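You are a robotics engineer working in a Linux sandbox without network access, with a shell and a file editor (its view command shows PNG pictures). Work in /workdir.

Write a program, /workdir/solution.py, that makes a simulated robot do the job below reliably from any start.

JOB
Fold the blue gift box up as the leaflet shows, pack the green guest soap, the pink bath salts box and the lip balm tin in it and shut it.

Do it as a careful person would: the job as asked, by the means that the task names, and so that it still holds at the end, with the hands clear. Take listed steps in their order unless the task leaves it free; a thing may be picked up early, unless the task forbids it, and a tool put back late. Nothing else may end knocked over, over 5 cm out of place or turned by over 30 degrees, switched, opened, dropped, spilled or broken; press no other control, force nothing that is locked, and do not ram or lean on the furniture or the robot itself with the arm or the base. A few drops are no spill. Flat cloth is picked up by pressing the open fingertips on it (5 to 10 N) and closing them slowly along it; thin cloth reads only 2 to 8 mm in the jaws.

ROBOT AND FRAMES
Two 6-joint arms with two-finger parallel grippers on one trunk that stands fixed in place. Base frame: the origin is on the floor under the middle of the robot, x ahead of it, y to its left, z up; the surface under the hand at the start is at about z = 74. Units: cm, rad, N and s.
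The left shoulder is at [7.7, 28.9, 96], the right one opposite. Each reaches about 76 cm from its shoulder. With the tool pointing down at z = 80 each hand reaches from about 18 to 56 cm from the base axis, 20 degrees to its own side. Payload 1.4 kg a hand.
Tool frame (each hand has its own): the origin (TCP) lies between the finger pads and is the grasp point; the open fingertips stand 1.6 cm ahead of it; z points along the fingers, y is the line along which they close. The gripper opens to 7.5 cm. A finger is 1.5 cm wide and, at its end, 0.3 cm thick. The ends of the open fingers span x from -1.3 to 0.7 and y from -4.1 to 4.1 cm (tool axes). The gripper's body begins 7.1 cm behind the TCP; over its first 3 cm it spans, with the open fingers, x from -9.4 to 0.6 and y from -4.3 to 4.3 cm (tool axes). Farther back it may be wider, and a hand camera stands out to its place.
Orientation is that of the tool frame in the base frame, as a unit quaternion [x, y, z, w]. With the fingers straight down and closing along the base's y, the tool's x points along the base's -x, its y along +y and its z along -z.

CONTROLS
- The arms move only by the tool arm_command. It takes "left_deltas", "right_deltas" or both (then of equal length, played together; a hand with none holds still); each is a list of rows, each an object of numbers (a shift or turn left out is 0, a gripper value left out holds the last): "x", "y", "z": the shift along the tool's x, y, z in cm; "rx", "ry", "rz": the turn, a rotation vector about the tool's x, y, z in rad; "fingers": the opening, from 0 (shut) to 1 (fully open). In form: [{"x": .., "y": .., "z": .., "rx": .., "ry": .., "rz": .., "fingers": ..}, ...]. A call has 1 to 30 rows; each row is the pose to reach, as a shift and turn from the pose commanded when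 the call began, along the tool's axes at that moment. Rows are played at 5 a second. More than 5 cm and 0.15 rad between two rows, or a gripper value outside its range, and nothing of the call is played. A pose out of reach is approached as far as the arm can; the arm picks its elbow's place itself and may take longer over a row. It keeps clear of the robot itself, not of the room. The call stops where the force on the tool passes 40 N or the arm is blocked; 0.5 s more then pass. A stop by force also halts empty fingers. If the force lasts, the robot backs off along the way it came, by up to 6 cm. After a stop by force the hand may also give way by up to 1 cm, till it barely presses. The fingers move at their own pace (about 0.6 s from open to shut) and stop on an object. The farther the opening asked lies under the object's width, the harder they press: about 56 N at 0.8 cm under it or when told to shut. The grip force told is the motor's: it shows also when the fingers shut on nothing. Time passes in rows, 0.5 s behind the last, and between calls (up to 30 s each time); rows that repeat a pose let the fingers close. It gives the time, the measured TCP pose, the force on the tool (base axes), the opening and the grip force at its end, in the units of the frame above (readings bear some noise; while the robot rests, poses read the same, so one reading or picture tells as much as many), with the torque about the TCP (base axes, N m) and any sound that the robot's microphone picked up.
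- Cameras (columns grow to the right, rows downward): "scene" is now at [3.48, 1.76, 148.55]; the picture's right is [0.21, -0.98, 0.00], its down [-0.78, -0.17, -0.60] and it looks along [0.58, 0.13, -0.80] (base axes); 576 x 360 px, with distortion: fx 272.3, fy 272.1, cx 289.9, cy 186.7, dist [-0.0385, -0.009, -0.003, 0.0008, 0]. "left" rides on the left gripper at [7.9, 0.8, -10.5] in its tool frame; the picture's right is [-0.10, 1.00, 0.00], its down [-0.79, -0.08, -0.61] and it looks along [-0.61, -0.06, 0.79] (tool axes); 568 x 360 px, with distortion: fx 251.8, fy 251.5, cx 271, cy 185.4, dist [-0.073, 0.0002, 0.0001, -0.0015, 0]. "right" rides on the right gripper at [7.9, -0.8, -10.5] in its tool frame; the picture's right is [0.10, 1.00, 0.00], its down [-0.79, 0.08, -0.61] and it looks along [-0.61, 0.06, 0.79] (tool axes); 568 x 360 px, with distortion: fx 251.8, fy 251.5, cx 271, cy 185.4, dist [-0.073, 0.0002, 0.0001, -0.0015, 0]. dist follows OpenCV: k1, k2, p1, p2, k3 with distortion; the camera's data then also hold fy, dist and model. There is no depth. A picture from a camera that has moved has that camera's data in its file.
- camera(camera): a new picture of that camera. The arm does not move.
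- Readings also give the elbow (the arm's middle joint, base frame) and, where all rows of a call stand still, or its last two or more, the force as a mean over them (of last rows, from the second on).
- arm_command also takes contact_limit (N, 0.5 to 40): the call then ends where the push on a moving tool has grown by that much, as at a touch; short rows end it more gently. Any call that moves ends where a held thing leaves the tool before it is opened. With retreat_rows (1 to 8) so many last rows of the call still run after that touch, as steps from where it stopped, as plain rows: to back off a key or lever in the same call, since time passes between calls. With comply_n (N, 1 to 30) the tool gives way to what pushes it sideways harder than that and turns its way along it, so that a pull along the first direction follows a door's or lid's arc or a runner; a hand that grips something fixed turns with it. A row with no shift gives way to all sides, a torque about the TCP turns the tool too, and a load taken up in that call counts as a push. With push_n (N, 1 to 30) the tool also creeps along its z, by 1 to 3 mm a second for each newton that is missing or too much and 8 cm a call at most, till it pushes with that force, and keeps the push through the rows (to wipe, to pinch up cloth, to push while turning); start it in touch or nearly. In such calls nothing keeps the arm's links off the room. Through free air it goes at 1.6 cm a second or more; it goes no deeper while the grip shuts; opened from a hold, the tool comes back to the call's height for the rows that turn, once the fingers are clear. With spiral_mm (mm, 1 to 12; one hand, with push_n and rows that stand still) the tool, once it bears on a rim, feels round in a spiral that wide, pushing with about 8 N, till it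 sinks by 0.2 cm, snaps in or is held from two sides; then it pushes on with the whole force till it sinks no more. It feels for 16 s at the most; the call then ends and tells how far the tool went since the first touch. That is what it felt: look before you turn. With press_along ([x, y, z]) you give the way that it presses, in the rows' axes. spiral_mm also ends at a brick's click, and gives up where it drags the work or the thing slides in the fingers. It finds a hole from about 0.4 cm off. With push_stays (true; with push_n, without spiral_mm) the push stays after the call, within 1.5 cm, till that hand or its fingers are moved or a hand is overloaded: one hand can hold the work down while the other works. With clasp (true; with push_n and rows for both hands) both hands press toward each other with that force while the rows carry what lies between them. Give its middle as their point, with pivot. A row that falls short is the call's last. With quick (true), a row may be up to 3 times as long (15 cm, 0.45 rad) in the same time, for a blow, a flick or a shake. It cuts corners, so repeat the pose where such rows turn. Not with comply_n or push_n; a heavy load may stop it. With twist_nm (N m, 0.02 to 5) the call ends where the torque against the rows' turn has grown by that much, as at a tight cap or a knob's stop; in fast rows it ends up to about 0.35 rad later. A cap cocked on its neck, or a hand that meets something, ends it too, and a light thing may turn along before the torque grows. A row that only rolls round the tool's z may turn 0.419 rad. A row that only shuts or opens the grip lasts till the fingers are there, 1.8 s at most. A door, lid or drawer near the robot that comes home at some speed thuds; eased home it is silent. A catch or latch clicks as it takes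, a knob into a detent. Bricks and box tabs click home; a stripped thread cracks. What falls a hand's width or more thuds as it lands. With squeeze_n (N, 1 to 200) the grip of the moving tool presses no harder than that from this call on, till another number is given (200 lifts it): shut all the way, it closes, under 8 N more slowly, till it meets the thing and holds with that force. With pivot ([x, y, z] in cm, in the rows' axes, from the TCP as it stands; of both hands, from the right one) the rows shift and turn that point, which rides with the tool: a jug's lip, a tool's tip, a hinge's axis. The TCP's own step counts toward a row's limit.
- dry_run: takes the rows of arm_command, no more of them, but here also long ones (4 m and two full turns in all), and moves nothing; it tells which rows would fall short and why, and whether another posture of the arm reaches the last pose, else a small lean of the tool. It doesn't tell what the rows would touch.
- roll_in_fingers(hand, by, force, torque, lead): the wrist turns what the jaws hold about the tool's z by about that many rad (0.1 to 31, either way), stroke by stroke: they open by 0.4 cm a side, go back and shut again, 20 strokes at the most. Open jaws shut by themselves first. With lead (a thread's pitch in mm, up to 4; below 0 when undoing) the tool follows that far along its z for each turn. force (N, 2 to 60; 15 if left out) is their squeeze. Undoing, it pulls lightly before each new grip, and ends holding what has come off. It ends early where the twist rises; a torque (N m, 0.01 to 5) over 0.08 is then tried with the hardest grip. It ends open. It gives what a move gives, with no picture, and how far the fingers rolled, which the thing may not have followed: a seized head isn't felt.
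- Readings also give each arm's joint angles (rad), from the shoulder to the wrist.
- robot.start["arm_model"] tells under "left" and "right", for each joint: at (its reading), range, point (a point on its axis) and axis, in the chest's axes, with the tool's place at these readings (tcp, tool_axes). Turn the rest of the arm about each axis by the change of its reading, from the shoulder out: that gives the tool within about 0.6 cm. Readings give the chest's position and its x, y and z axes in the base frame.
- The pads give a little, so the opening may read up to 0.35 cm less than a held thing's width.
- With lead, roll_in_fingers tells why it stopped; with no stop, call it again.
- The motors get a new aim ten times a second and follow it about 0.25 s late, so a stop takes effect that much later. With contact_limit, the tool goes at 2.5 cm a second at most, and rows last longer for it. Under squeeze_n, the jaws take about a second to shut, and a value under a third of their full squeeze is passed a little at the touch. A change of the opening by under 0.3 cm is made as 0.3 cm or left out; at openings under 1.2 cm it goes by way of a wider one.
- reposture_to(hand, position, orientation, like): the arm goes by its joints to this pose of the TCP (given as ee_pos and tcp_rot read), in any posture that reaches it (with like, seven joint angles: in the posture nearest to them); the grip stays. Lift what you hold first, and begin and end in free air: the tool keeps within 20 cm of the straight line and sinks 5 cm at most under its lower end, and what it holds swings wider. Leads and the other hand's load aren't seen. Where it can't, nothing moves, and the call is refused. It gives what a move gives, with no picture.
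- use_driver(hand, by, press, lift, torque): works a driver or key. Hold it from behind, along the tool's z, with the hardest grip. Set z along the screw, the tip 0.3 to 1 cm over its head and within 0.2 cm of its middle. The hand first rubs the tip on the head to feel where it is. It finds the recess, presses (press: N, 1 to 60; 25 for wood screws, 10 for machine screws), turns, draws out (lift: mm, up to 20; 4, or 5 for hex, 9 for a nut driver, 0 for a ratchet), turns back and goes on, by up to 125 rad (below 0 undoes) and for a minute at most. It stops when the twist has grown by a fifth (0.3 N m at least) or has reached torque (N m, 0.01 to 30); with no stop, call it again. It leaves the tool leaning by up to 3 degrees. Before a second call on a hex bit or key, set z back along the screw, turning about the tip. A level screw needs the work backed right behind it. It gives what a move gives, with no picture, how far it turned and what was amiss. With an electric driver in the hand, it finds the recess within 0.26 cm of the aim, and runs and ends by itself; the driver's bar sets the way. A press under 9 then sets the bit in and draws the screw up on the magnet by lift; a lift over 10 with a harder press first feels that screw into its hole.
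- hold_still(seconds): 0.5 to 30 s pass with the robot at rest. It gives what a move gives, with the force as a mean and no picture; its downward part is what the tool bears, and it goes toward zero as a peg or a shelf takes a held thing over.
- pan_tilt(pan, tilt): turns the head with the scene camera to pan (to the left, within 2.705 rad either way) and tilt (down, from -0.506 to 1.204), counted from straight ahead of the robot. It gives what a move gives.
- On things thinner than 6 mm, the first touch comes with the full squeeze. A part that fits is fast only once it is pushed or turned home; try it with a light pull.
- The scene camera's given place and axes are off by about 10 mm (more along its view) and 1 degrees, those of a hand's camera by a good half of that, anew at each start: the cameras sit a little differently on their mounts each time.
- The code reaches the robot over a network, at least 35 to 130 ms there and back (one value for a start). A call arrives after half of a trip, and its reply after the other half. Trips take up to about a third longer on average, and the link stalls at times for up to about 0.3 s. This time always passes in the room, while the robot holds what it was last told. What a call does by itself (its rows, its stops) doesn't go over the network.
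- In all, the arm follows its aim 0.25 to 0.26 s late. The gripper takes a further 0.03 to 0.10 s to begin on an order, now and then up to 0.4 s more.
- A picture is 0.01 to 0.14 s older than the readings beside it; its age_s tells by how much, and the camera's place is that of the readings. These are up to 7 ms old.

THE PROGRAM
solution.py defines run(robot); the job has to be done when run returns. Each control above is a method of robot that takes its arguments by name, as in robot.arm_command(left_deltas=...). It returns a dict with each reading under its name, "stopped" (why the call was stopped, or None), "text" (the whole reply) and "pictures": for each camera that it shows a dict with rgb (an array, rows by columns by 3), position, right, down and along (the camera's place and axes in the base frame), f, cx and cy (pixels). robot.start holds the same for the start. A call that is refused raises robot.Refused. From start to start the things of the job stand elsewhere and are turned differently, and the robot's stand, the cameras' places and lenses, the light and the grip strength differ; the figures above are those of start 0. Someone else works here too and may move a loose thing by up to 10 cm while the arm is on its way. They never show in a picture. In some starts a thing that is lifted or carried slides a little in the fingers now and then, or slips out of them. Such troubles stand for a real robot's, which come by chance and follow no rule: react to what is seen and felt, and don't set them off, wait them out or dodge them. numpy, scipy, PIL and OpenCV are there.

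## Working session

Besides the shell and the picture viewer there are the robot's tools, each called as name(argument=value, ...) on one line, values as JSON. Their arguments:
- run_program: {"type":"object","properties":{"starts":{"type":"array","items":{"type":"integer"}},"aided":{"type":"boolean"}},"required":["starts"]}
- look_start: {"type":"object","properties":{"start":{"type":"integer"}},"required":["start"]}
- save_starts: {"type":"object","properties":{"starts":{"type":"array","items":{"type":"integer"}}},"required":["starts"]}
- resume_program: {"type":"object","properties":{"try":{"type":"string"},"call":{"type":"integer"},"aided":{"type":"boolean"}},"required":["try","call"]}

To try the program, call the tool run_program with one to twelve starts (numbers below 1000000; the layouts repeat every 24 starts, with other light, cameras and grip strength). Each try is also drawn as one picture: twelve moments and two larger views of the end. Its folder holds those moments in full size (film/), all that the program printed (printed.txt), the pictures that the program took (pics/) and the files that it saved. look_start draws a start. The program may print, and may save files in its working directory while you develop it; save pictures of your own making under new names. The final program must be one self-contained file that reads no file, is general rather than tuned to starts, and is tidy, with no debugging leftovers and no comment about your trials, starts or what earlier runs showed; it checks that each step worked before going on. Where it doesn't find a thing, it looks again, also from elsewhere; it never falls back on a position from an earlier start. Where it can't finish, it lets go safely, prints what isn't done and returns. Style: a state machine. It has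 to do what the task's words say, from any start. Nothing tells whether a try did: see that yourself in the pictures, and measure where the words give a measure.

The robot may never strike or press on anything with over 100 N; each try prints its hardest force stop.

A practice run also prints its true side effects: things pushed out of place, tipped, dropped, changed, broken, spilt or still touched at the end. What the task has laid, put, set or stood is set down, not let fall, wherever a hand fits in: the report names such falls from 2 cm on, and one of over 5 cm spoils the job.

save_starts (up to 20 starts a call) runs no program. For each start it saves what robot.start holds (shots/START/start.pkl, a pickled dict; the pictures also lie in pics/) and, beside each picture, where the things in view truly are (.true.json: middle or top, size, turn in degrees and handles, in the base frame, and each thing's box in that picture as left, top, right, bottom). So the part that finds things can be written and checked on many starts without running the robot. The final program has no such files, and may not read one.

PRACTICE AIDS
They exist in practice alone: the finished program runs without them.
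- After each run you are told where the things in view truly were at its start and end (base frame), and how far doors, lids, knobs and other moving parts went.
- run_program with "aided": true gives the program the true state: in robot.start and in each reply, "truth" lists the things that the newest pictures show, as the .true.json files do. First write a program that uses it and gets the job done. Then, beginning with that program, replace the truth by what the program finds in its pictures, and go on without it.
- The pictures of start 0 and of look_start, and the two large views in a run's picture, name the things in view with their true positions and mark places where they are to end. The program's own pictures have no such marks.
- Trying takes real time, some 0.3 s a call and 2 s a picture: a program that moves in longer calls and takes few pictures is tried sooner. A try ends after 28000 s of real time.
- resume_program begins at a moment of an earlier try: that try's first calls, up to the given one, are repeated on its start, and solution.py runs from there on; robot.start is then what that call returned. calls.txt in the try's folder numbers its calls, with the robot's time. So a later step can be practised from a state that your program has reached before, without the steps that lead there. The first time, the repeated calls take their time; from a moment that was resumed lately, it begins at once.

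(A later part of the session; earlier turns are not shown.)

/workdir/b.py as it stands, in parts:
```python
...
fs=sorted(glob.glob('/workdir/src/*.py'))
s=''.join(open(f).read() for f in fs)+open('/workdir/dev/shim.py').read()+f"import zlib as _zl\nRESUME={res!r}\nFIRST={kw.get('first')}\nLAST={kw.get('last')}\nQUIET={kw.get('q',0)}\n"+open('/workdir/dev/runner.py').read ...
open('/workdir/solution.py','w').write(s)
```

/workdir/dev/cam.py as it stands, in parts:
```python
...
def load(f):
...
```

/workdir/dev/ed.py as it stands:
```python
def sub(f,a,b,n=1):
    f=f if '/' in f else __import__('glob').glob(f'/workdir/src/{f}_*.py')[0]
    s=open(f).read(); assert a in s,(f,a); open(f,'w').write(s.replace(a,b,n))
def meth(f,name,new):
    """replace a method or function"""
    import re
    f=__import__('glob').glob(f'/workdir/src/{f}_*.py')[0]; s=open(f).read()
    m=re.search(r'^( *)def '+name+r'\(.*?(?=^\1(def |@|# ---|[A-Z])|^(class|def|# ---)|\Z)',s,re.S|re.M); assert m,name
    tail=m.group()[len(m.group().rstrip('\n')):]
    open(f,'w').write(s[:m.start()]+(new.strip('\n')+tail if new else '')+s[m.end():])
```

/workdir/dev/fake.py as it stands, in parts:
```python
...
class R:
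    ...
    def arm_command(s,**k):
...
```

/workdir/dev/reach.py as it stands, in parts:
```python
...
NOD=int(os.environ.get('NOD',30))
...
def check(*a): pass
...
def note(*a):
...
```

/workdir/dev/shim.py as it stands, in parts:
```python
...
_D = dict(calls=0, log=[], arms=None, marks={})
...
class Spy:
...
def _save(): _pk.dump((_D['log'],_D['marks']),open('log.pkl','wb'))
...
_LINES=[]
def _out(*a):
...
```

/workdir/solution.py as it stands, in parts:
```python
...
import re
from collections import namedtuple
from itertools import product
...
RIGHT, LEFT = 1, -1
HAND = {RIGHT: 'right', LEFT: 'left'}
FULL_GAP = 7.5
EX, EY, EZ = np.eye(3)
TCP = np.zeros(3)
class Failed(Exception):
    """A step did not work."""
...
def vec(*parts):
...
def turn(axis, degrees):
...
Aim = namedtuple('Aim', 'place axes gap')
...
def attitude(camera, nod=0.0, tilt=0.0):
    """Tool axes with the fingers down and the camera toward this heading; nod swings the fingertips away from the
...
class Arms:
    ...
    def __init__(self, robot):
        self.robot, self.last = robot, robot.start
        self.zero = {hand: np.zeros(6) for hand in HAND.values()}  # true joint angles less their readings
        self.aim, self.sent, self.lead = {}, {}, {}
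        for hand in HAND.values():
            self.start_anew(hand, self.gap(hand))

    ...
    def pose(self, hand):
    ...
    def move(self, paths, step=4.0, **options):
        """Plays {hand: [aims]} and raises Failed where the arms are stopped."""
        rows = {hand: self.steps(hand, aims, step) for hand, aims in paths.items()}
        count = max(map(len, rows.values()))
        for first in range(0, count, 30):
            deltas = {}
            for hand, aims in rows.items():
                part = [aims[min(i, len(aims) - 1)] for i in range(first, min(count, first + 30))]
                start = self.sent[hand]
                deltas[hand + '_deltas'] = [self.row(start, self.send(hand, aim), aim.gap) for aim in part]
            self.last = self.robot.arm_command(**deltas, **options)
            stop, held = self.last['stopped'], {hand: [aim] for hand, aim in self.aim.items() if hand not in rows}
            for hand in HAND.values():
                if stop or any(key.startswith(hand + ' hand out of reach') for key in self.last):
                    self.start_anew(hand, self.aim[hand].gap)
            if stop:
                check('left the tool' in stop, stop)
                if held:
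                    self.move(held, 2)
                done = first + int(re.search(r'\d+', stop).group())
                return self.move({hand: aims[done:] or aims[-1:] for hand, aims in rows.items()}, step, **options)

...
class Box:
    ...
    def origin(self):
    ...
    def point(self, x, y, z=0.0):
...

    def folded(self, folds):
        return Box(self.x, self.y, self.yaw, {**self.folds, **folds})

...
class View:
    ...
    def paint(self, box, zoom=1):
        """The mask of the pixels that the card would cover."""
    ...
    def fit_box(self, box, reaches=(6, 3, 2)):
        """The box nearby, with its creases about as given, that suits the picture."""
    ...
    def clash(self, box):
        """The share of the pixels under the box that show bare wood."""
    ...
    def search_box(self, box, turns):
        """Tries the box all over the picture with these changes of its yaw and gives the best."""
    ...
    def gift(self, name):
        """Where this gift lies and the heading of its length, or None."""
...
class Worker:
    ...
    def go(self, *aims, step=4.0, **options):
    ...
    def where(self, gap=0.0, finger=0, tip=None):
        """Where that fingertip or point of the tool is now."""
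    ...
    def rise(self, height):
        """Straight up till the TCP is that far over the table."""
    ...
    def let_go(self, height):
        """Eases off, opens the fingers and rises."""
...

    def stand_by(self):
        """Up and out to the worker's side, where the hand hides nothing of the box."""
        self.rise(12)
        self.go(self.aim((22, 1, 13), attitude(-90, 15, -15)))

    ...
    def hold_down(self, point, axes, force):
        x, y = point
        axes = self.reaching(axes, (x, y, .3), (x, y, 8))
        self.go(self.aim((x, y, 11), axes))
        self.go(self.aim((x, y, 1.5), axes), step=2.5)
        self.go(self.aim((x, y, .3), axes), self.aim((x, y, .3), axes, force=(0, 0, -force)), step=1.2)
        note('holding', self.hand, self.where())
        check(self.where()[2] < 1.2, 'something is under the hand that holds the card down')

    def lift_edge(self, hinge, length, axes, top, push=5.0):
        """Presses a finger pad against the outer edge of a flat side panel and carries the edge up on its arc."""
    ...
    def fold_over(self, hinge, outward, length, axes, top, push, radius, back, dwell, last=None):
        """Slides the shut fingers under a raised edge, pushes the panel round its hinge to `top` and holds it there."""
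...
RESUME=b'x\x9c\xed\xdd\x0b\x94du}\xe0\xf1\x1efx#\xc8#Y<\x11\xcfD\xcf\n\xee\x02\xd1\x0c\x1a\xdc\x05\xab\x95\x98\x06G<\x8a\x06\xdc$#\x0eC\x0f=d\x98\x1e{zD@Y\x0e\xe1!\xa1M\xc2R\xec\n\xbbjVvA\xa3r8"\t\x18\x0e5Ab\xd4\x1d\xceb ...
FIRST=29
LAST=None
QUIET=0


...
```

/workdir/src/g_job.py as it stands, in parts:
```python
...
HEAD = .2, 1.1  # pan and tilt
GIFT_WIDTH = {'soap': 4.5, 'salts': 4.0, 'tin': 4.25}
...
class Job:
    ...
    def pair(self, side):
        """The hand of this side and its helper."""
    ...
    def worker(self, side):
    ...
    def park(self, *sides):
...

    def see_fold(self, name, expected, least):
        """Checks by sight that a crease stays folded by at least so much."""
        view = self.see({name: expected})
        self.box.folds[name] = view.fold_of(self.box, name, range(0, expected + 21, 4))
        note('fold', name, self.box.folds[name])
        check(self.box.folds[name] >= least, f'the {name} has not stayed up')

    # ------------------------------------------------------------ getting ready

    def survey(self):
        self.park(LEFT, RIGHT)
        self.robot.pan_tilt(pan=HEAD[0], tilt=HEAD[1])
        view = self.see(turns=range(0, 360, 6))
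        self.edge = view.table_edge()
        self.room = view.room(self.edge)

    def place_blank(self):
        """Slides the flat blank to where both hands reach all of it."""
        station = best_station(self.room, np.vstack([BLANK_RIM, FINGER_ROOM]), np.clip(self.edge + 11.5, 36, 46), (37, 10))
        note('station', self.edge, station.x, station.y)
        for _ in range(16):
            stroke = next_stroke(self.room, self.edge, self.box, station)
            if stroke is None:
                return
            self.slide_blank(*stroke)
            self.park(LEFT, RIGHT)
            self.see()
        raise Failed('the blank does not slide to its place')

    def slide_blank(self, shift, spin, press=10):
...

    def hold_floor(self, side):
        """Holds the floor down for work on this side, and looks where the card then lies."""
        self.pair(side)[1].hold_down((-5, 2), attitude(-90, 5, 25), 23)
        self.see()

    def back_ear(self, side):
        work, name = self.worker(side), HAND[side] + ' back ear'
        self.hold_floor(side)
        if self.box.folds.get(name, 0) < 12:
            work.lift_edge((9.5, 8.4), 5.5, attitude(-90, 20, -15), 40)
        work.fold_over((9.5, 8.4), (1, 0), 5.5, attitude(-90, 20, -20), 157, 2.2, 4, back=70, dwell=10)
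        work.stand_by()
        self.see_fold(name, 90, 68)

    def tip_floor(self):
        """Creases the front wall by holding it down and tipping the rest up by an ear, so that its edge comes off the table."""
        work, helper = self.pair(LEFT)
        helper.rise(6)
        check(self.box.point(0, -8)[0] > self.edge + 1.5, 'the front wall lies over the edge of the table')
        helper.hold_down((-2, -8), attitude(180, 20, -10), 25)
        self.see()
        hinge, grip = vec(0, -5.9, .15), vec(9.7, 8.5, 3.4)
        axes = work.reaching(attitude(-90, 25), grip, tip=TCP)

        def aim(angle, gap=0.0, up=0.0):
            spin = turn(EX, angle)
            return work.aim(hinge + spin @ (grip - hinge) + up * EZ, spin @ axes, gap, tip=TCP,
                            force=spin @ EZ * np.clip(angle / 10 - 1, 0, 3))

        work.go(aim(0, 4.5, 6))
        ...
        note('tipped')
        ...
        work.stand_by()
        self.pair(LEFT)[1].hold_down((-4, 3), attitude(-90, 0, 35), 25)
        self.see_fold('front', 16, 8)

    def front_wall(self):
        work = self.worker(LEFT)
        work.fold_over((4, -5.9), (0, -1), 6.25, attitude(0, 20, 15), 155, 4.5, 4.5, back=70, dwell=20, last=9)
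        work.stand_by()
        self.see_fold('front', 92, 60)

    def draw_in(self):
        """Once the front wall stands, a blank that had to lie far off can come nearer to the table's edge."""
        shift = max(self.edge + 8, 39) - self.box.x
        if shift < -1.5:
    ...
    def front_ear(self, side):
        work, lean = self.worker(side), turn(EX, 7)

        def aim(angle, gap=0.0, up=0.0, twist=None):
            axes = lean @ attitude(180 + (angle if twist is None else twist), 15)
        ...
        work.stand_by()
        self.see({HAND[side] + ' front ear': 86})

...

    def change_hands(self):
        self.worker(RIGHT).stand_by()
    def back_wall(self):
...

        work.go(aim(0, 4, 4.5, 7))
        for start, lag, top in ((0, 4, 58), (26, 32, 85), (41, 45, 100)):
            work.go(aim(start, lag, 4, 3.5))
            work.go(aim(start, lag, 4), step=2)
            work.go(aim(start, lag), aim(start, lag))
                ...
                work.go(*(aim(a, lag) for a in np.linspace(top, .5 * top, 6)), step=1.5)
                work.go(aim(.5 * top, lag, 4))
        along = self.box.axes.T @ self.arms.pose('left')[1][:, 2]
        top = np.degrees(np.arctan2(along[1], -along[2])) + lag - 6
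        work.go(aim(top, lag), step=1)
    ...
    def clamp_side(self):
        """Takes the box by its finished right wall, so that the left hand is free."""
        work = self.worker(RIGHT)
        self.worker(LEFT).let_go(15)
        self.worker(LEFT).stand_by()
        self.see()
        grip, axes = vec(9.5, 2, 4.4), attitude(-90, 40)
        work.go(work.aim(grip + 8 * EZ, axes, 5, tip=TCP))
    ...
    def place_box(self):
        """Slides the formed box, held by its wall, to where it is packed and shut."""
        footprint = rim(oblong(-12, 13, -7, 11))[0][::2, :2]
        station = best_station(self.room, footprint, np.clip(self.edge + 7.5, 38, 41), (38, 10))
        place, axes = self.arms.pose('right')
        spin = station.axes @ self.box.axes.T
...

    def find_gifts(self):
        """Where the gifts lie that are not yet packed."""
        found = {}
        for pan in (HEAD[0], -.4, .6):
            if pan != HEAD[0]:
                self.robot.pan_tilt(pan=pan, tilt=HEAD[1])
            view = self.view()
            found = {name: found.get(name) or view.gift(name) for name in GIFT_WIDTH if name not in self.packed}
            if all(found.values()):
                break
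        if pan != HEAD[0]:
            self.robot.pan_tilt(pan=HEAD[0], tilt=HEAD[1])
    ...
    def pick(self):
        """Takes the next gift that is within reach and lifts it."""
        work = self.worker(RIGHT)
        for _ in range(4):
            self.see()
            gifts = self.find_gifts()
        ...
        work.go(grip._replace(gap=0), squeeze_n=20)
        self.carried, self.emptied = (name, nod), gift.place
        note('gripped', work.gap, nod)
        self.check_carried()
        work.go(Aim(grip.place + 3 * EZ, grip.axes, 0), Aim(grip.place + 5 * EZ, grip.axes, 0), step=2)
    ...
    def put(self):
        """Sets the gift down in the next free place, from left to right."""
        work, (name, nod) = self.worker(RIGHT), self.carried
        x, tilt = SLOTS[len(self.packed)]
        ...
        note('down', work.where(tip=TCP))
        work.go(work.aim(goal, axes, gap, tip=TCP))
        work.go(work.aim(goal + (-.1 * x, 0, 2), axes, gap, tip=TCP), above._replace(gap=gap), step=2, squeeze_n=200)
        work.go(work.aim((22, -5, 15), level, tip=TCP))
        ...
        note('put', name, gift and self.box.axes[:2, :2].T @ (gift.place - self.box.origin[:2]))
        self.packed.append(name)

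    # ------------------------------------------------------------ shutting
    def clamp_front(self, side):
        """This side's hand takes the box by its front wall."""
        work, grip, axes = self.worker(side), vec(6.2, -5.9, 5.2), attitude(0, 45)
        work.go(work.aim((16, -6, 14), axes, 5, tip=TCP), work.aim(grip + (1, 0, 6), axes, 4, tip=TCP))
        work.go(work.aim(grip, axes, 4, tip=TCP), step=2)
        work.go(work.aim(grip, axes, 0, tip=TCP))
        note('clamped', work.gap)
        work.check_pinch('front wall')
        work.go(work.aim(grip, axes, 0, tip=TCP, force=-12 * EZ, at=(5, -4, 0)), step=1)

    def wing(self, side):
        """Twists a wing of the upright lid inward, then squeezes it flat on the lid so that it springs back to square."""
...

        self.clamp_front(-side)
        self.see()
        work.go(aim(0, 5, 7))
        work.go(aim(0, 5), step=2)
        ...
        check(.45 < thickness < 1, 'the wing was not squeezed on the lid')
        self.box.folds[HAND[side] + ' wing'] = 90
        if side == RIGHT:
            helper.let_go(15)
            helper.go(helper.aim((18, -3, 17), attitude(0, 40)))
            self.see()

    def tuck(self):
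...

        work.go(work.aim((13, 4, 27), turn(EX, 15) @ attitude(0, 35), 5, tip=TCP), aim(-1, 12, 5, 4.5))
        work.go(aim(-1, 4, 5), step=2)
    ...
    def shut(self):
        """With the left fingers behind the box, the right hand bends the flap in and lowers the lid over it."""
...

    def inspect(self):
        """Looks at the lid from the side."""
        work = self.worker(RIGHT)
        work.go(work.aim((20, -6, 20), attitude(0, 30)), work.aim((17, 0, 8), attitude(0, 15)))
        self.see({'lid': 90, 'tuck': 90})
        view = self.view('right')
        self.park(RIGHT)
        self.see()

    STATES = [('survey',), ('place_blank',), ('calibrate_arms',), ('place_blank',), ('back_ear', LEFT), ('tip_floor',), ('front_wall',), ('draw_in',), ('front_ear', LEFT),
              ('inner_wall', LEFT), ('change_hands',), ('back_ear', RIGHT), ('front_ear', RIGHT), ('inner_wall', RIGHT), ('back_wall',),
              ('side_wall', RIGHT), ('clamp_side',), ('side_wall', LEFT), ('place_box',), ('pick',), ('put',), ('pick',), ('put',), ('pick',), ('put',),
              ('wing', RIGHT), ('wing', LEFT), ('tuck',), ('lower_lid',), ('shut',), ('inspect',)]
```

```bash
cd /workdir && cat dev/shim.py dev/st.py dev/sh.py dev/ov.py m.py dev/reach.py dev/fake.py; ls start0 start0/pics; ls runs | tail -30
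```

```text
# ---- development only
import pickle as _pk
np.set_printoptions(precision=2, suppress=True, linewidth=200)
_D = dict(calls=0, log=[], arms=None, marks={})
def _short(n):
    n=n.replace('blue gift box ','').replace('right ','R').replace('left ','L')
    for a,b in(('front ear','fe'),('back ear','be'),('outer wall','out'),('wall top','top'),('inner wall','in'),('lid wing','wing'),('front wall','front'),('back wall','back'),('tuck flap','tuck')): n=n.replace(a,b)
    return n
def _angles(r): return {_short(t['name']):t['now'] for t in r.get('truth',[]) if 'now' in t}
def _boxerr(b,r):
    t=[t for t in r.get('truth',[]) if t['name']=='blue gift box']
    if not t: return '(%.1f %.1f %.1f)'%(b.x,b.y,b.yaw)
    return 'err(%.1f %.1f %.1f)'%(b.x-t[0]['centre'][0],b.y-t[0]['centre'][1],wrap(b.yaw-t[0]['yaw']))
def _fmt(x,r):
    if isinstance(x,dict): return ' '.join(k+':'+str(_fmt(v,r)) for k,v in x.items())
    if isinstance(x,Gift):
        t=[t for t in r.get('truth',[]) if any(k in t['name'] for k in GIFT_WIDTH) and 'goal' not in t['name']]
        if not t: return '(%.1f %.1f %.0f)'%(*x.place,x.heading)
        t=min(t,key=lambda t:np.linalg.norm(x.place-t['centre'][:2])); return 'err(%.1f %.1f %.0f)'%(*(x.place-t['centre'][:2]),(x.heading-t['yaw']+90)%180-90)
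    return round(float(x),2) if isinstance(x,(float,np.floating)) else _boxerr(x,r) if isinstance(x,Box) else x
def _gifts(r):
    T=r.get('truth',[]); b=[t for t in T if t['name']=='blue gift box']
    if not b: return ''
    b=b[0]; out=[]
    for t in T:
        n=[k for k in GIFT_WIDTH if k in t['name'] and 'goal' not in t['name']]
        if n:
            p=turn(EZ,-b['yaw'])@(vec(*t['centre'])-vec(*b['centre'][:2],74))
            if abs(p[0])<12: out.append('%s(%.1f %.1f %.1f y%.0f t%.0f)'%(n[0],*p,(t['yaw']-b['yaw'])%180-90,t['tilt']))
    return ' '.join(out)
def note(*a):
    if a[0]=='put': a=(*a,_gifts(_D['last']))
    r=_D.get('last',{}); now=_angles(r); old=_D.setdefault('seen',{})
    ch={k:round(v) for k,v in now.items() if abs(v-old.get(k,0))>2}; old.update({k:now[k] for k in ch})
    b=[(*t['centre'][:2],t['yaw'],t['tilt']) for t in r.get('truth',[]) if t['name']=='blue gift box']
    mv='' if not b or np.abs(np.subtract(b[0],_D.get('b',(0,0,0,0)))/(1,1,4,4)).max()<.45 else b[0]; _D['b']=mv or _D.get('b',(0,0,0,0))
    _out(_D['calls'],*[_fmt(x,r) for x in a],' '.join(f'{k}={v}' for k,v in ch.items()),mv)
class Spy:
    def __init__(s,r): s._r=r; s.start=r.start; s.Refused=r.Refused; _D['last']=r.start; s._keys=set(r.start)
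    def __getattr__(s,n):
        def f(**k):
            r=getattr(s._r,n)(**k); _D['calls']+=1; _D['last']=r
            for key in r:
                if key not in s._keys and 'mean force' not in key and 'joints allow' not in key and key not in('truth','taken','stops so far') and not key.startswith('stopped in'): _loud(_D['calls'],'  !!',key[:40],str(r[key])[:110])
            if r.get('stopped'): _loud(_D['calls'],'  STOP',r['stopped'][:200])
            _D['log'].append((_D['calls'],n,{h:tuple(a) for h,a in _D['arms'].aim.items()} if _D['arms'] else None,{k:v for k,v in r.items() if k not in('pictures','text')}))
            return r
        return f
def _save(): _pk.dump((_D['log'],_D['marks']),open('log.pkl','wb'))
def true_box(r):
    t=[t for t in r['truth'] if t['name']=='blue gift box'][0]
    return vec(t['centre'][0],t['centre'][1],TABLE),turn(EZ,t['yaw'])
_LINES=[]
def _out(*a):
    _LINES.append(' '.join(map(str,a)))
    if not QUIET: print(*a)
def _loud(*a): _LINES.append(' '.join(map(str,a))); print(*a) if 'heard' not in _LINES[-1] or not QUIET else 0
"""st.py RUN:S a b : hand poses in the true box frame per call"""
exec(open('/workdir/dev/L.py').read())
n,_,s=sys.argv[1].partition(':'); L=runlog(rundir(n,s or None)); b=None
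def att(R):
    z=R[:,2]; return 'z(%.2f %.2f %.2f) cam%.0f'%(*z,bearing(R[:,0]))
for c,e in L.items():
    r=e[3]
    if any(t['name']=='blue gift box' for t in r.get('truth',[])) and (b is None or c<=int(sys.argv[2])): b=tbox(r)
    if int(sys.argv[2])<=c<=int(sys.argv[3]) and 'left_ee_pos' in r:
        out=[]
        for h in sys.argv[4:] or ('left','right'):
            a=e[2][h]; out+=[h[0],b.axes.T@(r[h+'_ee_pos']-b.origin),'aim',b.axes.T@(a[0]-b.origin),att(b.axes.T@a[1]),'F',(b.axes.T@r[h+'_wrist_force']).round(0),r[h+'_finger_gap'],'q',np.delete(r[h+'_joint angles'],2)]
        t=[t for t in r['truth'] if t['name']=='blue gift box']
        print(c,*out,(t[0]['centre'],t[0]['yaw']) if t else '')
"""sh.py RUN:S a b : finger tips in the true box frame (calibrated), forces, lid and tuck"""
exec(open('/workdir/dev/L.py').read())
import zlib
n,_,s=sys.argv[1].partition(':'); d=rundir(n,s or None); L=runlog(d); M=pickle.load(open(d+'/log.pkl','rb'))[1]
zero=pickle.loads(zlib.decompress(M[max(M)]))[2][3]; keys=(sys.argv[4] if len(sys.argv)>4 else 'lid,tuck,back,front').split(','); F={}
for c,e in L.items():
    r=e[3]; t=[t for t in r.get('truth',[]) if t['name']=='blue gift box']
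    if t: b=tbox(r); F.update(b.folds); tilt=t[0]['tilt']
    if int(sys.argv[2])<=c<=int(sys.argv[3]) and 'left_ee_pos' in r:
        out=[]
        for h in ('left','right'):
            p,R=arm_shape(h,joints_for(h,np.array(r[h+'_ee_pos']),Rotation.from_quat(r[h+'_tcp_rot']).as_matrix())+zero[h])[:2]; g=r[h+'_finger_gap']
            out+=[h[0],(b.axes.T@(p+R@fingertip(R,g,1 if h=='right' else 0)-b.origin)).round(1),'F',(b.axes.T@r[h+'_wrist_force']).round(0),g]
        print(c,*out,(b.x,b.y,b.yaw,tilt),*[round(F.get(k,0)) for k in keys])
"""overlay truth/estimated box on the last scene picture: ov.py RUN[:S] [index]"""
exec(open('/workdir/dev/L.py').read())
n,_,s=sys.argv[1].partition(':'); d=rundir(n,s or None); out=[]
for k in (sys.argv[2:] or [-1]):
    f,e=[p for p in pics(d) if 'scene' in p[0]][int(k)]
    p=load(f); v=View(p); im=np.array(p['rgb']).copy()
    ev=np.dstack([(v.bare<0)*255,(v.blue>.62)*0,(v.blue>.62)*255]).astype(np.uint8)
    c=v.pixels(vec(38,10,82)).astype(int); sl=np.s_[max(0,c[1]-75):c[1]+75,c[0]-100:c[0]+100]
    out.append(cv2.resize(np.hstack([im[sl],ev[sl]]),None,fx=2.5,fy=2.5,interpolation=cv2.INTER_CUBIC))
Image.fromarray(np.vstack(out)).save('/tmp/m.png')
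#!/usr/bin/env python3
# montage: m.py run cols scale names...  (names: numbers or 'all'); hand pictures are turned upright
import sys,glob,os
from PIL import Image,ImageDraw
_n,_,_s=sys.argv[1].partition(':'); run=sorted(glob.glob(f'/workdir/runs/{int(_n):03d}_start{_s or "*"}'))[0]; cols=int(sys.argv[2]); sc=float(sys.argv[3])
fs=[f for f in sorted(glob.glob(run+'/pics/*.png')) if not os.path.basename(f).startswith('000')]
a=sys.argv[4:]
crop=None
for x in a:
    if x.startswith('crop='): crop=tuple(map(int,x[5:].split(',')))
a=[x for x in a if not x.startswith('crop=')]
if a and a[0] in('scene','left','right'): fs=[f for f in fs if a[0] in os.path.basename(f)]; a=a[1:]
if a and ':' in a[0]: fs=eval('fs['+a[0]+']')
elif a: fs=[fs[int(x)] for x in a]
w,h=(576,360) if not crop else (crop[2]-crop[0],crop[3]-crop[1])
w,h=int(w*sc),int(h*sc)
M=Image.new('RGB',(w*cols,h*((len(fs)+cols-1)//cols)))
for i,f in enumerate(fs):
    im=Image.open(f).convert('RGB')
    if 'scene' not in f: im=im.rotate(180)
    if crop: im=im.crop(crop)
    im=im.resize((int(im.width*sc),int(im.height*sc)),Image.BICUBIC); ImageDraw.Draw(im).text((3,3),os.path.basename(f)[:-4],fill='red')
    M.paste(im,(w*(i%cols),h*(i//cols)))
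M.save('/tmp/m.png'); print(len(fs),M.size)
"""reach per stage for stations, with an ideal robot"""
import sys,traceback,os
NOD=int(os.environ.get('NOD',30))
exec(open('/workdir/dev/L.py').read())
import geo
def check(*a): pass
extra={}
def note(*a):
    if a[0]=='  extra nod': extra[cur]=extra.get(cur,'')+f'{a[1][0]}+{a[2]}'
nominal={}
_ul=under_load
def under_load(h,p,R,F,at):
    o=_ul(h,p,R,F,at); nominal[tuple(np.round(o[0],4))]=(p,R); return o
class R:
    def __getattr__(s,n): return lambda **k: s.start
def line():
    return '/'.join(f'{f.name}:{f.lineno}' for f in traceback.extract_stack()[:-2] if '/src/' in f.filename and f.name not in('go',))
def test(x,y,yaw,first=3,last=None,near=False):
    global cur
    r=R(); r.start={'stopped':None}; extra.clear()
    for h,s in(('left',1),('right',-1)): r.start.update({h+'_ee_pos':PARKED[h].place,h+'_tcp_rot':Rotation.from_matrix(PARKED[h].axes).as_quat(),h+'_finger_gap':.5,h+'_wrist_force':[0,0,0]})
    job=Job(r); A=job.arms; out={}; close={}; job.box=Box(x,y,yaw); job.see=job.see_fold=lambda *a,**k:None; job.room=np.full(GRID.shape[:2],9.); job.edge=x-10
    def move(paths,step=4,**o):
        for h,aims in paths.items():
            rows=A.steps(h,aims,4); L=line()
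            for i,a in enumerate(rows):
                q,lack=solve_arm(h,a.place,a.axes); j=np.minimum(q-JOINT_LOW,JOINT_HIGH-q); j[2]=min(JOINT_HIGH[2]-q[2],-lack/10); m=j.min()
                if m<out.get((cur,L),(0,))[0]: out[cur,L]=(round(m,2),h[0],j.argmin()+1,f'{i}/{len(rows)}')
                if near and (i%3==0 or i==len(rows)-1):
                    o='left' if h=='right' else 'right'; d=geo.nearest(geo.arm_parts(h,*a),geo.arm_parts(o,*A.pose(o),A.aim[o].gap),far=2)
                    if d[0]<close.get((cur,L),(2,))[0]: close[cur,L]=(*d,h[0],f'{i}/{len(rows)}')
            A.aim[h]=aims[-1]; p,X=nominal.get(tuple(np.round(aims[-1].place,4)),aims[-1][:2]); r.start[h+'_ee_pos']=p; r.start[h+'_tcp_rot']=Rotation.from_matrix(X).as_quat(); r.start[h+'_finger_gap']=max(.25,aims[-1].gap)
    A.move=move
    for name,*args in job.STATES[first:last]:
        if name in('pick','place_blank','calibrate_arms'): continue
        if name=='put': job.carried=('soap',NOD); job.see=lambda *a,**k:type('V',(),{'gift':lambda *a:None})()
        cur=name+''.join({1:'R',-1:'L'}.get(a,str(a)) for a in args); getattr(job,name)(*args)
    print('==',x,y,yaw,*(f'{k}:{v}' for k,v in extra.items()))
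    for k,v in list(out.items())+list(close.items()): print('  ',*k,*v)
if __name__=='__main__':
    for x,y in eval(sys.argv[1]): test(x,y,-90,int(os.environ.get('F',3)),int(os.environ.get('L',99)),near=len(sys.argv)>2)
"""Dry run of solution.py with an ideal robot: joint room and hand-hand clearance.  fake.py x y [stages]"""
import sys; sys.path.insert(0,'/workdir/dev'); sys.path.insert(0,'/workdir')
import os; os.chdir('/tmp')
import numpy as np, geo, solution as S
from scipy.spatial.transform import Rotation as Rot
x,y=map(float,sys.argv[1:3]); S.RESUME=None
if len(sys.argv)>3: S.STAGES=sys.argv[3].split(',')
nominal={}
ul=S.under_load
def under(h,p,R,F,at):
    o=ul(h,p,R,F,at); nominal[tuple(np.round(o[0],3))]=(p,R); return o
S.under_load=under; S.JOINT_DRAG*=0
class R:
    Refused=RuntimeError
    def __init__(s):
        s.c={'left':(np.array([31.,11,95]),geo.DOWN),'right':(np.array([35.,-18,95]),geo.DOWN)}; s.g={'left':7.5,'right':7.5}; s.start=s.rep(); s.n=0
    def nom(s,h): return nominal.get(tuple(np.round(s.c[h][0],3)),s.c[h])
    def rep(s):
        r={'stopped':None,'text':'','truth':[{'name':'blue gift box','centre':[x,y,74],'yaw':-90,'tilt':0}]}
        for h in s.c: p,A=s.nom(h); r.update({h+'_ee_pos':p,h+'_tcp_rot':Rot.from_matrix(A).as_quat(),h+'_finger_gap':s.g[h],h+'_wrist_force':[0,0,0],h+'_gripper_force':0})
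        return r
    def arm_command(s,**k):
        s.n+=1; c0=dict(s.c); worst=(9,); near=(9,)
        n=max(len(k.get(h+'_deltas',[])) for h in c0)
        for i in range(n):
            for h in c0:
                if h+'_deltas' not in k: continue
                r=k[h+'_deltas'][i]; p,A=c0[h]; s.c[h]=(p+A@[r['x'],r['y'],r['z']],A@Rot.from_rotvec([r['rx'],r['ry'],r['rz']]).as_matrix()); s.g[h]=r['fingers']*7.5
                m=S.joint_room(h,*s.c[h])
                if m<worst[0]: worst=(round(m,2),h,S.joints_for(h,*s.c[h]))
            if i%4==0 or i==n-1:
                for f in (s.nom,s.c.get):
                    d=geo.nearest(geo.arm_parts('left',*f('left'),s.g['left']),geo.arm_parts('right',*f('right'),s.g['right']),far=2.5)
                    if d[0]<near[0]: near=d
        if worst[0]<.12: print('   call',S._D['calls']+1,'joint',*worst)
        if near[0]<2.5: print('   call',S._D['calls']+1,'hands',*near)
        return s.rep()
    def __getattr__(s,n): return lambda **k:s.rep()
S.note=lambda *a:print(S._D['calls'],a[0],end='; ')
S.run(R())
start0:
pics

start0/pics:
000_left.json
000_left.png
000_right.json
000_right.png
000_scene.json
000_scene.png
047_start9
048_start9
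049_start9
050_start9
051_start9
052_start9
053_start9
054_start9
055_start9
056_start9
057_start9
058_start9
059_start14
059_start5
059_start9
060_start9
061_start9
062_start0
063_start1
063_start15
063_start17
063_start2
064_start0
065_start0
066_start0
067_start1
067_start17
067_start2
068_start1
069_start1
```

View /workdir/start0/pics/000_scene.png

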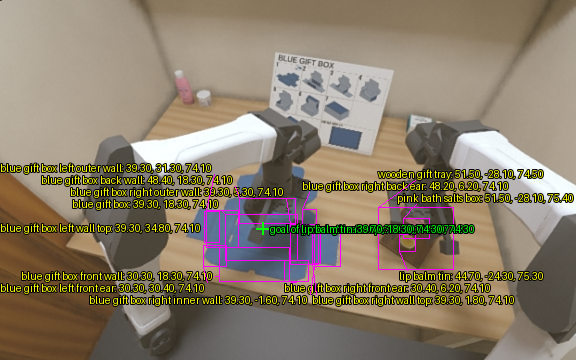

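```bash
cd /workdir && cp -r src old/src_ctx7 && cat > /tmp/e.py <<'EOF'
exec(open('/workdir/dev/ed.py').read())
sub('a',"from collections import namedtuple","from collections import Counter, namedtuple")
# ---- arms
sub('b',"""        self.aim, self.sent, self.lead = {}, {}, {}
""","""        self.aim, self.sent, self.lead = {}, {}, {}
        self.busy = ()  # the hands that moved last
""")
sub('b',"""        count = max(map(len, rows.values()))
        for first in range(0, count, 30):
            deltas = {}
""","""        count, self.busy = max(map(len, rows.values())), tuple(paths)
        for first in range(0, count, 30):
            deltas, before = {}, (dict(self.aim), dict(self.sent), dict(self.lead))
""")
sub('b',"""            self.last = self.robot.arm_command(**deltas, **options)
""","""            try:
                self.last = self.robot.arm_command(**deltas, **options)
            except self.robot.Refused as refusal:
                self.aim, self.sent, self.lead = before
                raise Failed(str(refusal))
""")
# ---- sight
meth('d','fold_of','''
    def find_box(self, guess, turns):
        """The box near the guess or else anywhere in the picture, or None."""
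        box, hits = self.fit_box(guess)
        if hits < 70 or self.clash(box) > .04:
            found, count = self.fit_box(self.search_box(self.search_box(guess, turns), range(-4, 5, 2)))
            if count >= max(70, hits + 20) and self.clash(found) < .05:
                box, hits = found, count
            elif hits < 40:
                box = guess
        note('seen', hits, self.clash(box), box)
        return box if self.clash(box) < .12 and self.evidence()[self.paint(box) > 0].mean() > .05 else None

    def folds_of(self, box, choices):
        """Which of these angles, {crease: angles}, suit the picture best; in doubt, those nearest to the box's own."""
        evidence = self.evidence()

        def score(folds):
            doubt = sum(abs(angle - box.folds.get(name, 0)) for name, angle in folds.items())
            return evidence[self.paint(box.folded(folds)) > 0].sum() - .25 * doubt

        return max((dict(zip(choices, angles)) for angles in product(*choices.values())), key=score)
''')
# ---- worker
sub('f','''    def stand_by(self):''','''    def back_out(self):
        """Gets clear of whatever the fingers are at: eases off, opens them if they pinch, and draws back along them."""
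        place, axes = self.arms.pose(self.hand)
        gap = min(FULL_GAP, self.gap + 2) if self.gap > .1 else 0
        self.go(Aim(place, axes, self.arms.aim[self.hand].gap))
        self.go(Aim(place, axes, gap), squeeze_n=200)
        self.go(Aim(place - 5 * axes[:, 2], axes, gap), step=2)
        self.rise(20)

    def is_at(self, point, within, tip=None):
        return np.linalg.norm(self.where(tip=tip) - point) < within

    def stand_by(self):''')
sub('f',"""        note('holding', self.hand, self.where())
        check(self.where()[2] < 1.2, 'something is under the hand that holds the card down')
""","""        note('holding', self.hand, self.where())
""")
# ---- job
meth('g','see','''
    def views(self):
        """Pictures from the head: straight at the work first, then from turns to both sides."""
        yield self.view()
        for pan in (-.4, .7):
            self.robot.pan_tilt(pan=pan, tilt=HEAD[1])
            view = self.view()
            self.robot.pan_tilt(pan=HEAD[0], tilt=HEAD[1])
            yield view

    def see(self, folds=(), turns=range(-30, 31, 6)):
        """Looks where the box is now, with these creases expected to have changed."""
        for view in self.views():
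            box = view.find_box(self.box.folded(dict(folds)), turns)
            if box:
                vars(self.box).update(vars(box))
                return view
        raise Failed('the box is not in sight')
''')
meth('g','see_fold','''
    def see_fold(self, name, expected, least):
        """Checks by sight that a crease stays folded by at least so much."""
        view = self.see({name: expected})
        self.box.folds.update(view.folds_of(self.box, {name: range(0, expected + 21, 4)}))
        note('fold', name, self.box.folds[name])
        check(self.fold(name) >= least, f'the {name} has not stayed up')

    def fold(self, name):
        return self.box.folds.get(name, 0)

    def hold(self, side, spot, axes, force):
        """The helper of this side holds the card down at the spot; looks where the card then lies."""
        work, helper = self.pair(side)
        if work.where()[2] < 2:
            work.stand_by()
        helper.hold_down(spot, axes, force)
        self.see()
        check(helper.is_at((*spot, 0), 2.5) and helper.where()[2] < 1.2, 'the card is not under the hand that holds it down')

    def hold_floor(self, side):
        if not self.pair(side)[1].is_at((-4.5, 2.5, 0), 3):
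            self.hold(side, (-5, 2), attitude(-90, 5, 25), 23)
''')
sub('g','''    def hold_floor(self, side):
        """Holds the floor down for work on this side, and looks where the card then lies."""
        self.pair(side)[1].hold_down((-5, 2), attitude(-90, 5, 25), 23)
        self.see()

''','')
sub('g',"if self.box.folds.get(name, 0) < 12:\n            work.lift_edge((9.5","if self.fold(name) < 12:\n            work.lift_edge((9.5")
sub('g',"        if self.box.folds.get(name, 0) < 12:\n            work.lift_edge((16.5","        self.hold_floor(side)\n        if self.fold(name) < 12:\n            work.lift_edge((16.5")
sub('g',"""        helper.hold_down((-2, -8), attitude(180, 20, -10), 25)
        self.see()
""","""        self.hold(LEFT, (-2, -8), attitude(180, 20, -10), 25)
""")
sub('g',"""        self.pair(LEFT)[1].hold_down((-4, 3), attitude(-90, 0, 35), 25)
        self.see_fold('front', 16, 8)
""","""        self.box.folds['front'] = 16
""")
meth('g','front_wall','''
    def front_wall(self):
        work = self.worker(LEFT)
        self.hold(LEFT, (-4, 3), attitude(-90, 0, 35), 25)
        self.see_fold('front', round(self.fold('front')), 8)
        work.fold_over((4, -5.9), (0, -1), 6.25, attitude(0, 20, 15), 155, 4.5, 4.5, back=70, dwell=20, last=9)
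        work.stand_by()
        self.see_fold('front', 92, 60)
''')
sub('g',"""        work, helper = self.pair(LEFT)
        helper.rise(6)
        check(self.box.point(0, -8)""","""        if self.fold('front') > 25:
            return
        work, helper = self.pair(LEFT)
        helper.rise(6)
        check(self.box.point(0, -8)""")
sub('g',"""            self.see()
            self.hold_floor(LEFT)
""","""            self.see()
""")
sub('g',"""        work, lean = self.worker(side), turn(EX, 7)
""","""        work, lean = self.worker(side), turn(EX, 7)
        self.hold_floor(side)
""")
sub('g',"self.see({HAND[side] + ' front ear': 86})","self.see_fold(HAND[side] + ' front ear', 86, 0)")
meth('g','change_hands','')
sub('g',"""        work, helper = self.pair(LEFT)
        work.stand_by()
        helper.hold_down((-4, -2), attitude(-90, 15, 12), 20)
        self.see()
""","""        work = self.worker(LEFT)
        self.hold(LEFT, (-4, -2), attitude(-90, 15, 12), 20)
""")
sub('g',"""        work.go(aim(0, 4, 4.5, 7))
        for start, lag, top in ((0, 4, 58), (26, 32, 85), (41, 45, 100)):
            work.go(aim(start, lag, 4, 3.5))
""","""        start = self.fold('back')
        work.go(aim(start, min(45, start + 4), 4.5, 7))
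        for top in (58, 85, 100)[min(2, int(start / 20)):]:
            lag = np.interp(start, (0, 26, 41), (4, 32, 45))
            work.go(aim(start, lag, 4, 3.5))
""")
sub('g',"""                work.go(aim(.5 * top, lag, 4))
""","""                work.go(aim(.5 * top, lag, 4))
                start = .55 * top - 6
""")
sub('g',"""        self.worker(LEFT).let_go(15)
        self.worker(LEFT).stand_by()
        self.see()
        grip,""","""        if self.worker(LEFT).where()[2] < 8:
            self.worker(LEFT).let_go(15)
            self.worker(LEFT).stand_by()
        self.see()
        grip,""")
sub('g','''        """Slides the formed box, held by its wall, to where it is packed and shut."""
''','''        """Slides the formed box, held by its wall, to where it is packed and shut."""
        if self.worker(RIGHT).where()[2] > 8:
            self.clamp_side()
''')
meth('g','find_gifts','''
    def find_gifts(self):
        """Where the gifts lie that are not yet packed."""
        found = {}
        for view in self.views():
            found = {name: found.get(name) or view.gift(name) for name in GIFT_WIDTH if name not in self.packed}
            note('gifts', found)
            if all(found.values()):
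                return found
        raise Failed('a gift is not in sight')
''')
sub('g','''        """Takes the next gift that is within reach and lifts it."""
''','''        """Takes the next gift that is within reach and lifts it."""
        if self.holds_gift():
            return
''')
sub('g',"self.carried, self.emptied = (name, nod), gift.place","self.carried, self.emptied = (name, nod, grip), gift.place")
meth('g','check_carried','''
    def holds_gift(self):
        return bool(self.carried) and abs(self.arms.gap('right') - GIFT_WIDTH[self.carried[0]]) < .6

    def check_carried(self):
        check(self.holds_gift(), f'the fingers do not hold the {self.carried[0]}')
''')
sub('g',"work, (name, nod) = self.worker(RIGHT), self.carried","work, (name, nod, _) = self.worker(RIGHT), self.carried")
sub('g',"""        work.go(work.aim(goal, axes, gap, tip=TCP))
""","""        check(work.is_at(goal, 1.5, TCP), f'the {name} does not get down to its place')
        work.go(work.aim(goal, axes, gap, tip=TCP))
        self.carried = None
""")
sub('g',"""        self.packed.append(name)
""","""        check(not gift or self.box.holds(gift.place), f'the {name} has not stayed in the box')
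        self.packed.append(name)
        return 'pick a gift' if len(self.packed) < len(GIFT_WIDTH) else None
""")
sub('c',"""    def folded(self, folds):""","""    def holds(self, place):
        \"\"\"Whether this place on the table is within the floor.\"\"\"
        return bool(np.all(np.abs((place - self.origin[:2]) @ self.axes[:2, :2]) < (9, 5.9)))

    def folded(self, folds):""")
sub('g',"""        work, grip, axes = self.worker(side), vec(6.2, -5.9, 5.2), attitude(0, 45)
""","""        work, grip, axes = self.worker(side), vec(6.2, -5.9, 5.2), attitude(0, 45)
        if work.is_at(grip, 2.5, TCP):
            return
""")
sub('g',"""        work.go(work.aim(grip, axes, 0, tip=TCP, force=-12 * EZ, at=(5, -4, 0)), step=1)
""","""        work.go(work.aim(grip, axes, 0, tip=TCP, force=-12 * EZ, at=(5, -4, 0)), step=1)
        self.see()
""")
sub('g',"""        self.clamp_front(-side)
        self.see()
""","""        self.clamp_front(-side)
""")
sub('g',"""        self.box.folds[HAND[side] + ' wing'] = 90
        if side == RIGHT:
            helper.let_go(15)
            helper.go(helper.aim((18, -3, 17), attitude(0, 40)))
            self.see()
""","""        self.box.folds[HAND[side] + ' wing'] = 90
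        if side == RIGHT:
            helper.let_go(15)
            helper.go(helper.aim((18, -3, 17), attitude(0, 40)))
            self.see()
""")
sub('g',"""        work.go(work.aim((13, 4, 27), turn(EX, 15)""","""        self.clamp_front(RIGHT)
        work.go(work.aim((13, 4, 27), turn(EX, 15)""")
s=open('/workdir/src/g_job.py').read()
s=s[:s.index('    def inspect(self):')]+'''    def inspect(self):
        """Looks at the lid from the side."""
        work = self.worker(RIGHT)
        work.go(work.aim((20, -4, 22), attitude(0, 40)), work.aim((17, 0, 16), attitude(0, 48)))
        view = self.view('right')
        self.park(RIGHT)
        self.see({'lid': 90, 'tuck': 90})
        self.box.folds.update(view.folds_of(self.box, {'lid': range(0, 94, 3), 'tuck': range(40, 101, 6)}))
        note('lid', self.fold('lid'), self.fold('tuck'))
        check(self.fold('lid') > 82, 'the lid has not stayed shut')

    # ------------------------------------------------------------ after a failure

    def get_clear(self):
        """Takes the hands off the card, the one that was at work first; a gift that is still held stays in the hand."""
        sides = sorted(HAND, key=lambda side: HAND[side] not in self.arms.busy)
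        if self.holds_gift():
            self.worker(RIGHT).rise(12)
            sides.remove(RIGHT)
        else:
            self.carried = None
        for side in sides:
            self.worker(side).back_out()
        self.park(*sides)

    def recover(self, creases):
        """Gets clear and looks where the box is and how far these creases have got."""
        self.get_clear()
        view = self.view()
        for name in creases:
            self.box.folds.update(view.folds_of(self.box, {name: range(0, 111, 4)}))
        view = self.see(turns=range(0, 360, 6))
        for name in creases:
            self.box.folds.update(view.folds_of(self.box, {name: range(0, 111, 4)}))
        note('recovered', self.box, {name: self.fold(name) for name in creases})

    def give_up(self):
        """Sets a gift that is still held back where it lay, and gets clear."""
        if self.holds_gift():
            work, grip = self.worker(RIGHT), self.carried[2]._replace(gap=0)
            work.rise(12)
            work.go(grip._replace(place=grip.place + 10 * EZ), grip, step=2)
            self.carried = None
        self.get_clear()


'''
open('/workdir/src/g_job.py','w').write(s)
open('/workdir/src/h_states.py','w').write('''# ---------------------------------------------------------------- the state machine

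State = namedtuple('State', 'step arguments again creases', defaults=((), None, ()))
# A state that works leads to the next one, unless its step names another. One that fails leads, after a look at
# its creases, to `again`, or else to itself.
STATES = {
    'survey': State(Job.survey),
    'fetch the blank': State(Job.place_blank),
    'calibrate': State(Job.calibrate_arms, again='fetch the blank'),
    'square the blank': State(Job.place_blank),
    'left back ear': State(Job.back_ear, [LEFT], creases=['left back ear']),
    'front crease': State(Job.tip_floor, creases=['left back ear']),
    'front wall': State(Job.front_wall, again='front crease', creases=['front']),
    'draw in': State(Job.draw_in),
    'left front ear': State(Job.front_ear, [LEFT], creases=['front', 'left front ear']),
    'left inner wall': State(Job.inner_wall, [LEFT], creases=['left inner wall']),
    'right back ear': State(Job.back_ear, [RIGHT], creases=['right back ear']),
    'right front ear': State(Job.front_ear, [RIGHT], creases=['front', 'right front ear']),
    'right inner wall': State(Job.inner_wall, [RIGHT], creases=['right inner wall']),
    'back wall': State(Job.back_wall, creases=['back']),
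    'right side': State(Job.side_wall, [RIGHT], 'back wall', ['back', 'right outer wall']),
    'clamp the side': State(Job.clamp_side),
    'left side': State(Job.side_wall, [LEFT], 'clamp the side', ['left outer wall']),
    'place the box': State(Job.place_box),
    'pick a gift': State(Job.pick),
    'put the gift in': State(Job.put, again='pick a gift'),
    'right wing': State(Job.wing, [RIGHT], creases=['right wing']),
    'left wing': State(Job.wing, [LEFT], creases=['left wing']),
    'tuck flap': State(Job.tuck, creases=['tuck']),
    'lower the lid': State(Job.lower_lid),
    'shut the lid': State(Job.shut, again='inspect'),
    'inspect': State(Job.inspect, again='shut the lid'),
}
NEXT = dict(zip(STATES, [*list(STATES)[1:], None]))
ATTEMPTS = 3


def work_through(job, name):
    """Runs the states from this one on; gives the one that could not be done, or None."""
    failures = Counter()
    while name:
        state = STATES[name]
        try:
            name = state.step(job, *state.arguments) or NEXT[name]
        except Failed as trouble:
            print(f'{name}: {trouble}')
            failures[name, len(job.packed)] += 1
            if failures[name, len(job.packed)] == ATTEMPTS or not any(tried(job.recover, state.creases) for _ in range(ATTEMPTS)):
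                return name
            name = state.again or name
    return None


def tried(action, *arguments):
    """Whether the action went through."""
    try:
        action(*arguments)
    except Failed as trouble:
        print(trouble)
        return False
    return True


def run(robot):
    job = Job(robot)
    stuck = work_through(job, 'survey')
    if stuck:
        any(tried(job.give_up) for _ in range(ATTEMPTS))
        names = list(STATES)
        print('Not done:', ', '.join(names[names.index(stuck):]))
    else:
        print('The box is folded, packed and shut.')
''')
open('/workdir/dev/runner.py','w').write('''

class _End(Exception): pass
def _wrap(name, step):
    def f(job, *a):
        if name == LAST: raise _End
        state = {k: v for k, v in vars(job).items() if k not in ('robot', 'arms', 'box')}; state['box'] = dict(vars(job.box)); A = job.arms
        if state['room'] is not None: state['room'] = np.clip(state['room'], -2, 3).round(1)
        if state['carried']: state['carried'] = (*state['carried'][:2], tuple(state['carried'][2]))
        key = name; n = 1
        while key in _D['marks']: n += 1; key = f'{name}{n}'
        _D['marks'][key] = _zl.compress(_pk.dumps((name, _D['calls'], ({h: tuple(a) for h, a in A.aim.items()}, dict(A.sent), dict(A.lead), dict(A.zero), {k: v for k, v in A.last.items() if k[:4] in ('left', 'righ')}), state)))
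        _out('##', key, 'call', _D['calls'])
        try: return step(job, *a)
        except Failed as e:
            _LINES.append(f"{_D['calls']} FAILED {key}: {e}"); _D['fails'] = _D.get('fails', 0) + 1
            if _D['fails'] > MAXFAIL: print(key, e); job.view(); note('end'); raise _End
            raise
    return f
for _n, _s in STATES.items(): STATES[_n] = _s._replace(step=_wrap(_n, _s.step))
_run, _work = run, work_through
def work_through(job, name):
    _D['arms'] = job.arms
    if RESUME:
        name, _D['calls'], aims, state = _pk.loads(_zl.decompress(RESUME))
        A = job.arms; A.aim = {h: Aim(*a) for h, a in aims[0].items()}; A.sent, A.lead, A.zero = aims[1:4]; A.last = {**aims[4], **job.robot.start}
        vars(job.box).update(state.pop('box')); vars(job).update(state); name = FIRST or name
        if job.carried and len(job.carried) > 2: job.carried = (*job.carried[:2], Aim(*job.carried[2]))
        elif name != 'put the gift in': job.carried = None
    return _work(job, name)
def run(robot):
    try: _run(Spy(robot))
    except _End: pass
    finally:
        _save(); open('notes.txt', 'w').write('\\n'.join(_LINES) + '\\n')
''')
open('/workdir/b.py','w').write('''#!/usr/bin/env python3
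# build: b.py [run[:start] mark] [first=state] [last=state] [q=1] [f=max failures]
import sys,glob,pickle,zlib
a=[x for x in sys.argv[1:] if '=' not in x]; kw=dict(x.split('=') for x in sys.argv[1:] if '=' in x)
res=None
if a:
    n,_,st=a[0].partition(':')
    run=sorted(glob.glob(f'/workdir/runs/{int(n):03d}_start{st or "*"}'))[0]; res=pickle.load(open(run+'/log.pkl','rb'))[1][int(a[1]) if a[1].isdigit() else a[1]]
    print('resume',run.split('/')[-1],'call',pickle.loads(zlib.decompress(res))[1])
fs=sorted(glob.glob('/workdir/src/*.py'))
s=''.join(open(f).read() for f in fs)+open('/workdir/dev/shim.py').read()+f"import zlib as _zl\\nRESUME={res!r}\\nFIRST={kw.get('first')!r}\\nLAST={kw.get('last')!r}\\nQUIET={kw.get('q',0)}\\nMAXFAIL={kw.get('f',99)}\\n"+open('/workdir/dev/runner.py').read()
open('/workdir/solution.py','w').write(s)
''')
sub('/workdir/dev/sh.py',"M[max(M)]","list(M.values())[-1]")
sub('/workdir/dev/reach.py',"for name,*args in job.STATES[first:last]:\n        if name in('pick','place_blank','calibrate_arms'): continue","for S in list(STATES.values())[first:last]:\n        name,args=S.step.__name__,S.arguments\n        if name in('pick','place_blank','calibrate_arms'): continue\n        if name=='inspect': job.view=lambda *a:type('V',(),{'folds_of':lambda *a:{}})()")
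sub('/workdir/dev/reach.py',"job.carried=('soap',NOD)","job.carried=('soap',NOD,None)")
EOF
python3 /tmp/e.py && python3 dev/reach.py "((38,10),(40,13))" near; python3 - <<'EOF'
import pickle,glob
for r in ('068','069'): print(r, list(pickle.load(open(glob.glob(f'/workdir/runs/{r}*')[0]+'/log.pkl','rb'))[1]))
EOF
./b.py 68 30 first=inspect f=0;./b.py 68 29 first=inspect f=0
```

```text
068 [29, 30]
069 [29, 30]
resume 068_start1 call 423
resume 068_start1 call 398Traceback (most recent call last):
  File "/workdir/dev/reach.py", line 43, in <module>
    for x,y in eval(sys.argv[1]): test(x,y,-90,int(os.environ.get('F',3)),int(os.environ.get('L',99)),near=len(sys.argv)>2)
                                  ~~~~^^^^^^^^^^^^^^^^^^^^^^^^^^^^^^^^^^^^^^^^^^^^^^^^^^^^^^^^^^^^^^^^^^^^^^^^^^^^^^^^^^^^^
  File "/workdir/dev/reach.py", line 39, in test
    cur=name+''.join({1:'R',-1:'L'}.get(a,str(a)) for a in args); getattr(job,name)(*args)
                                                                  ~~~~~~~~~~~~~~~~~^^^^^^^
  File "/workdir/src/g_job.py", line 585, in shut
    lid, tuck = self.box.folds['lid'], self.box.folds['tuck']
                ~~~~~~~~~~~~~~^^^^^^^
KeyError: 'lid'
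```

```bash
cd /workdir && cat > /tmp/e.py <<'EOF'
exec(open('/workdir/dev/ed.py').read())
sub('g',"self.box.folds['lid'], self.box.folds['tuck']","self.fold('lid'), self.fold('tuck')")
sub('/workdir/dev/reach.py',"job.see=job.see_fold=lambda *a,**k:None;","job.see=job.see_fold=lambda *a,**k:job.box.folds.update(a[0] if a and isinstance(a[0],dict) else {});")
sub('/workdir/dev/reach.py',"job.see=lambda *a,**k:type('V',(),{'gift':lambda *a:None})()","job.see=lambda *a,**k:(job.see_fold(*a),type('V',(),{'gift':lambda *a:None})())[1]")
EOF
python3 /tmp/e.py && python3 dev/reach.py "((38,10),(40,13))" near; ./b.py 68 30 first=inspect f=0
```

```text
== 38 10 -90
   tip_floor tip_floor:197 1.6 body j6 l 13/14
   side_wallR side_wall:306 1.5 j6 j6 r 8/9
== 40 13 -90
   tip_floor tip_floor:197 1.7 body j6 l 13/14
   side_wallR side_wall:306 1.6 j6 j6 r 8/9
resume 068_start1 call 423
```

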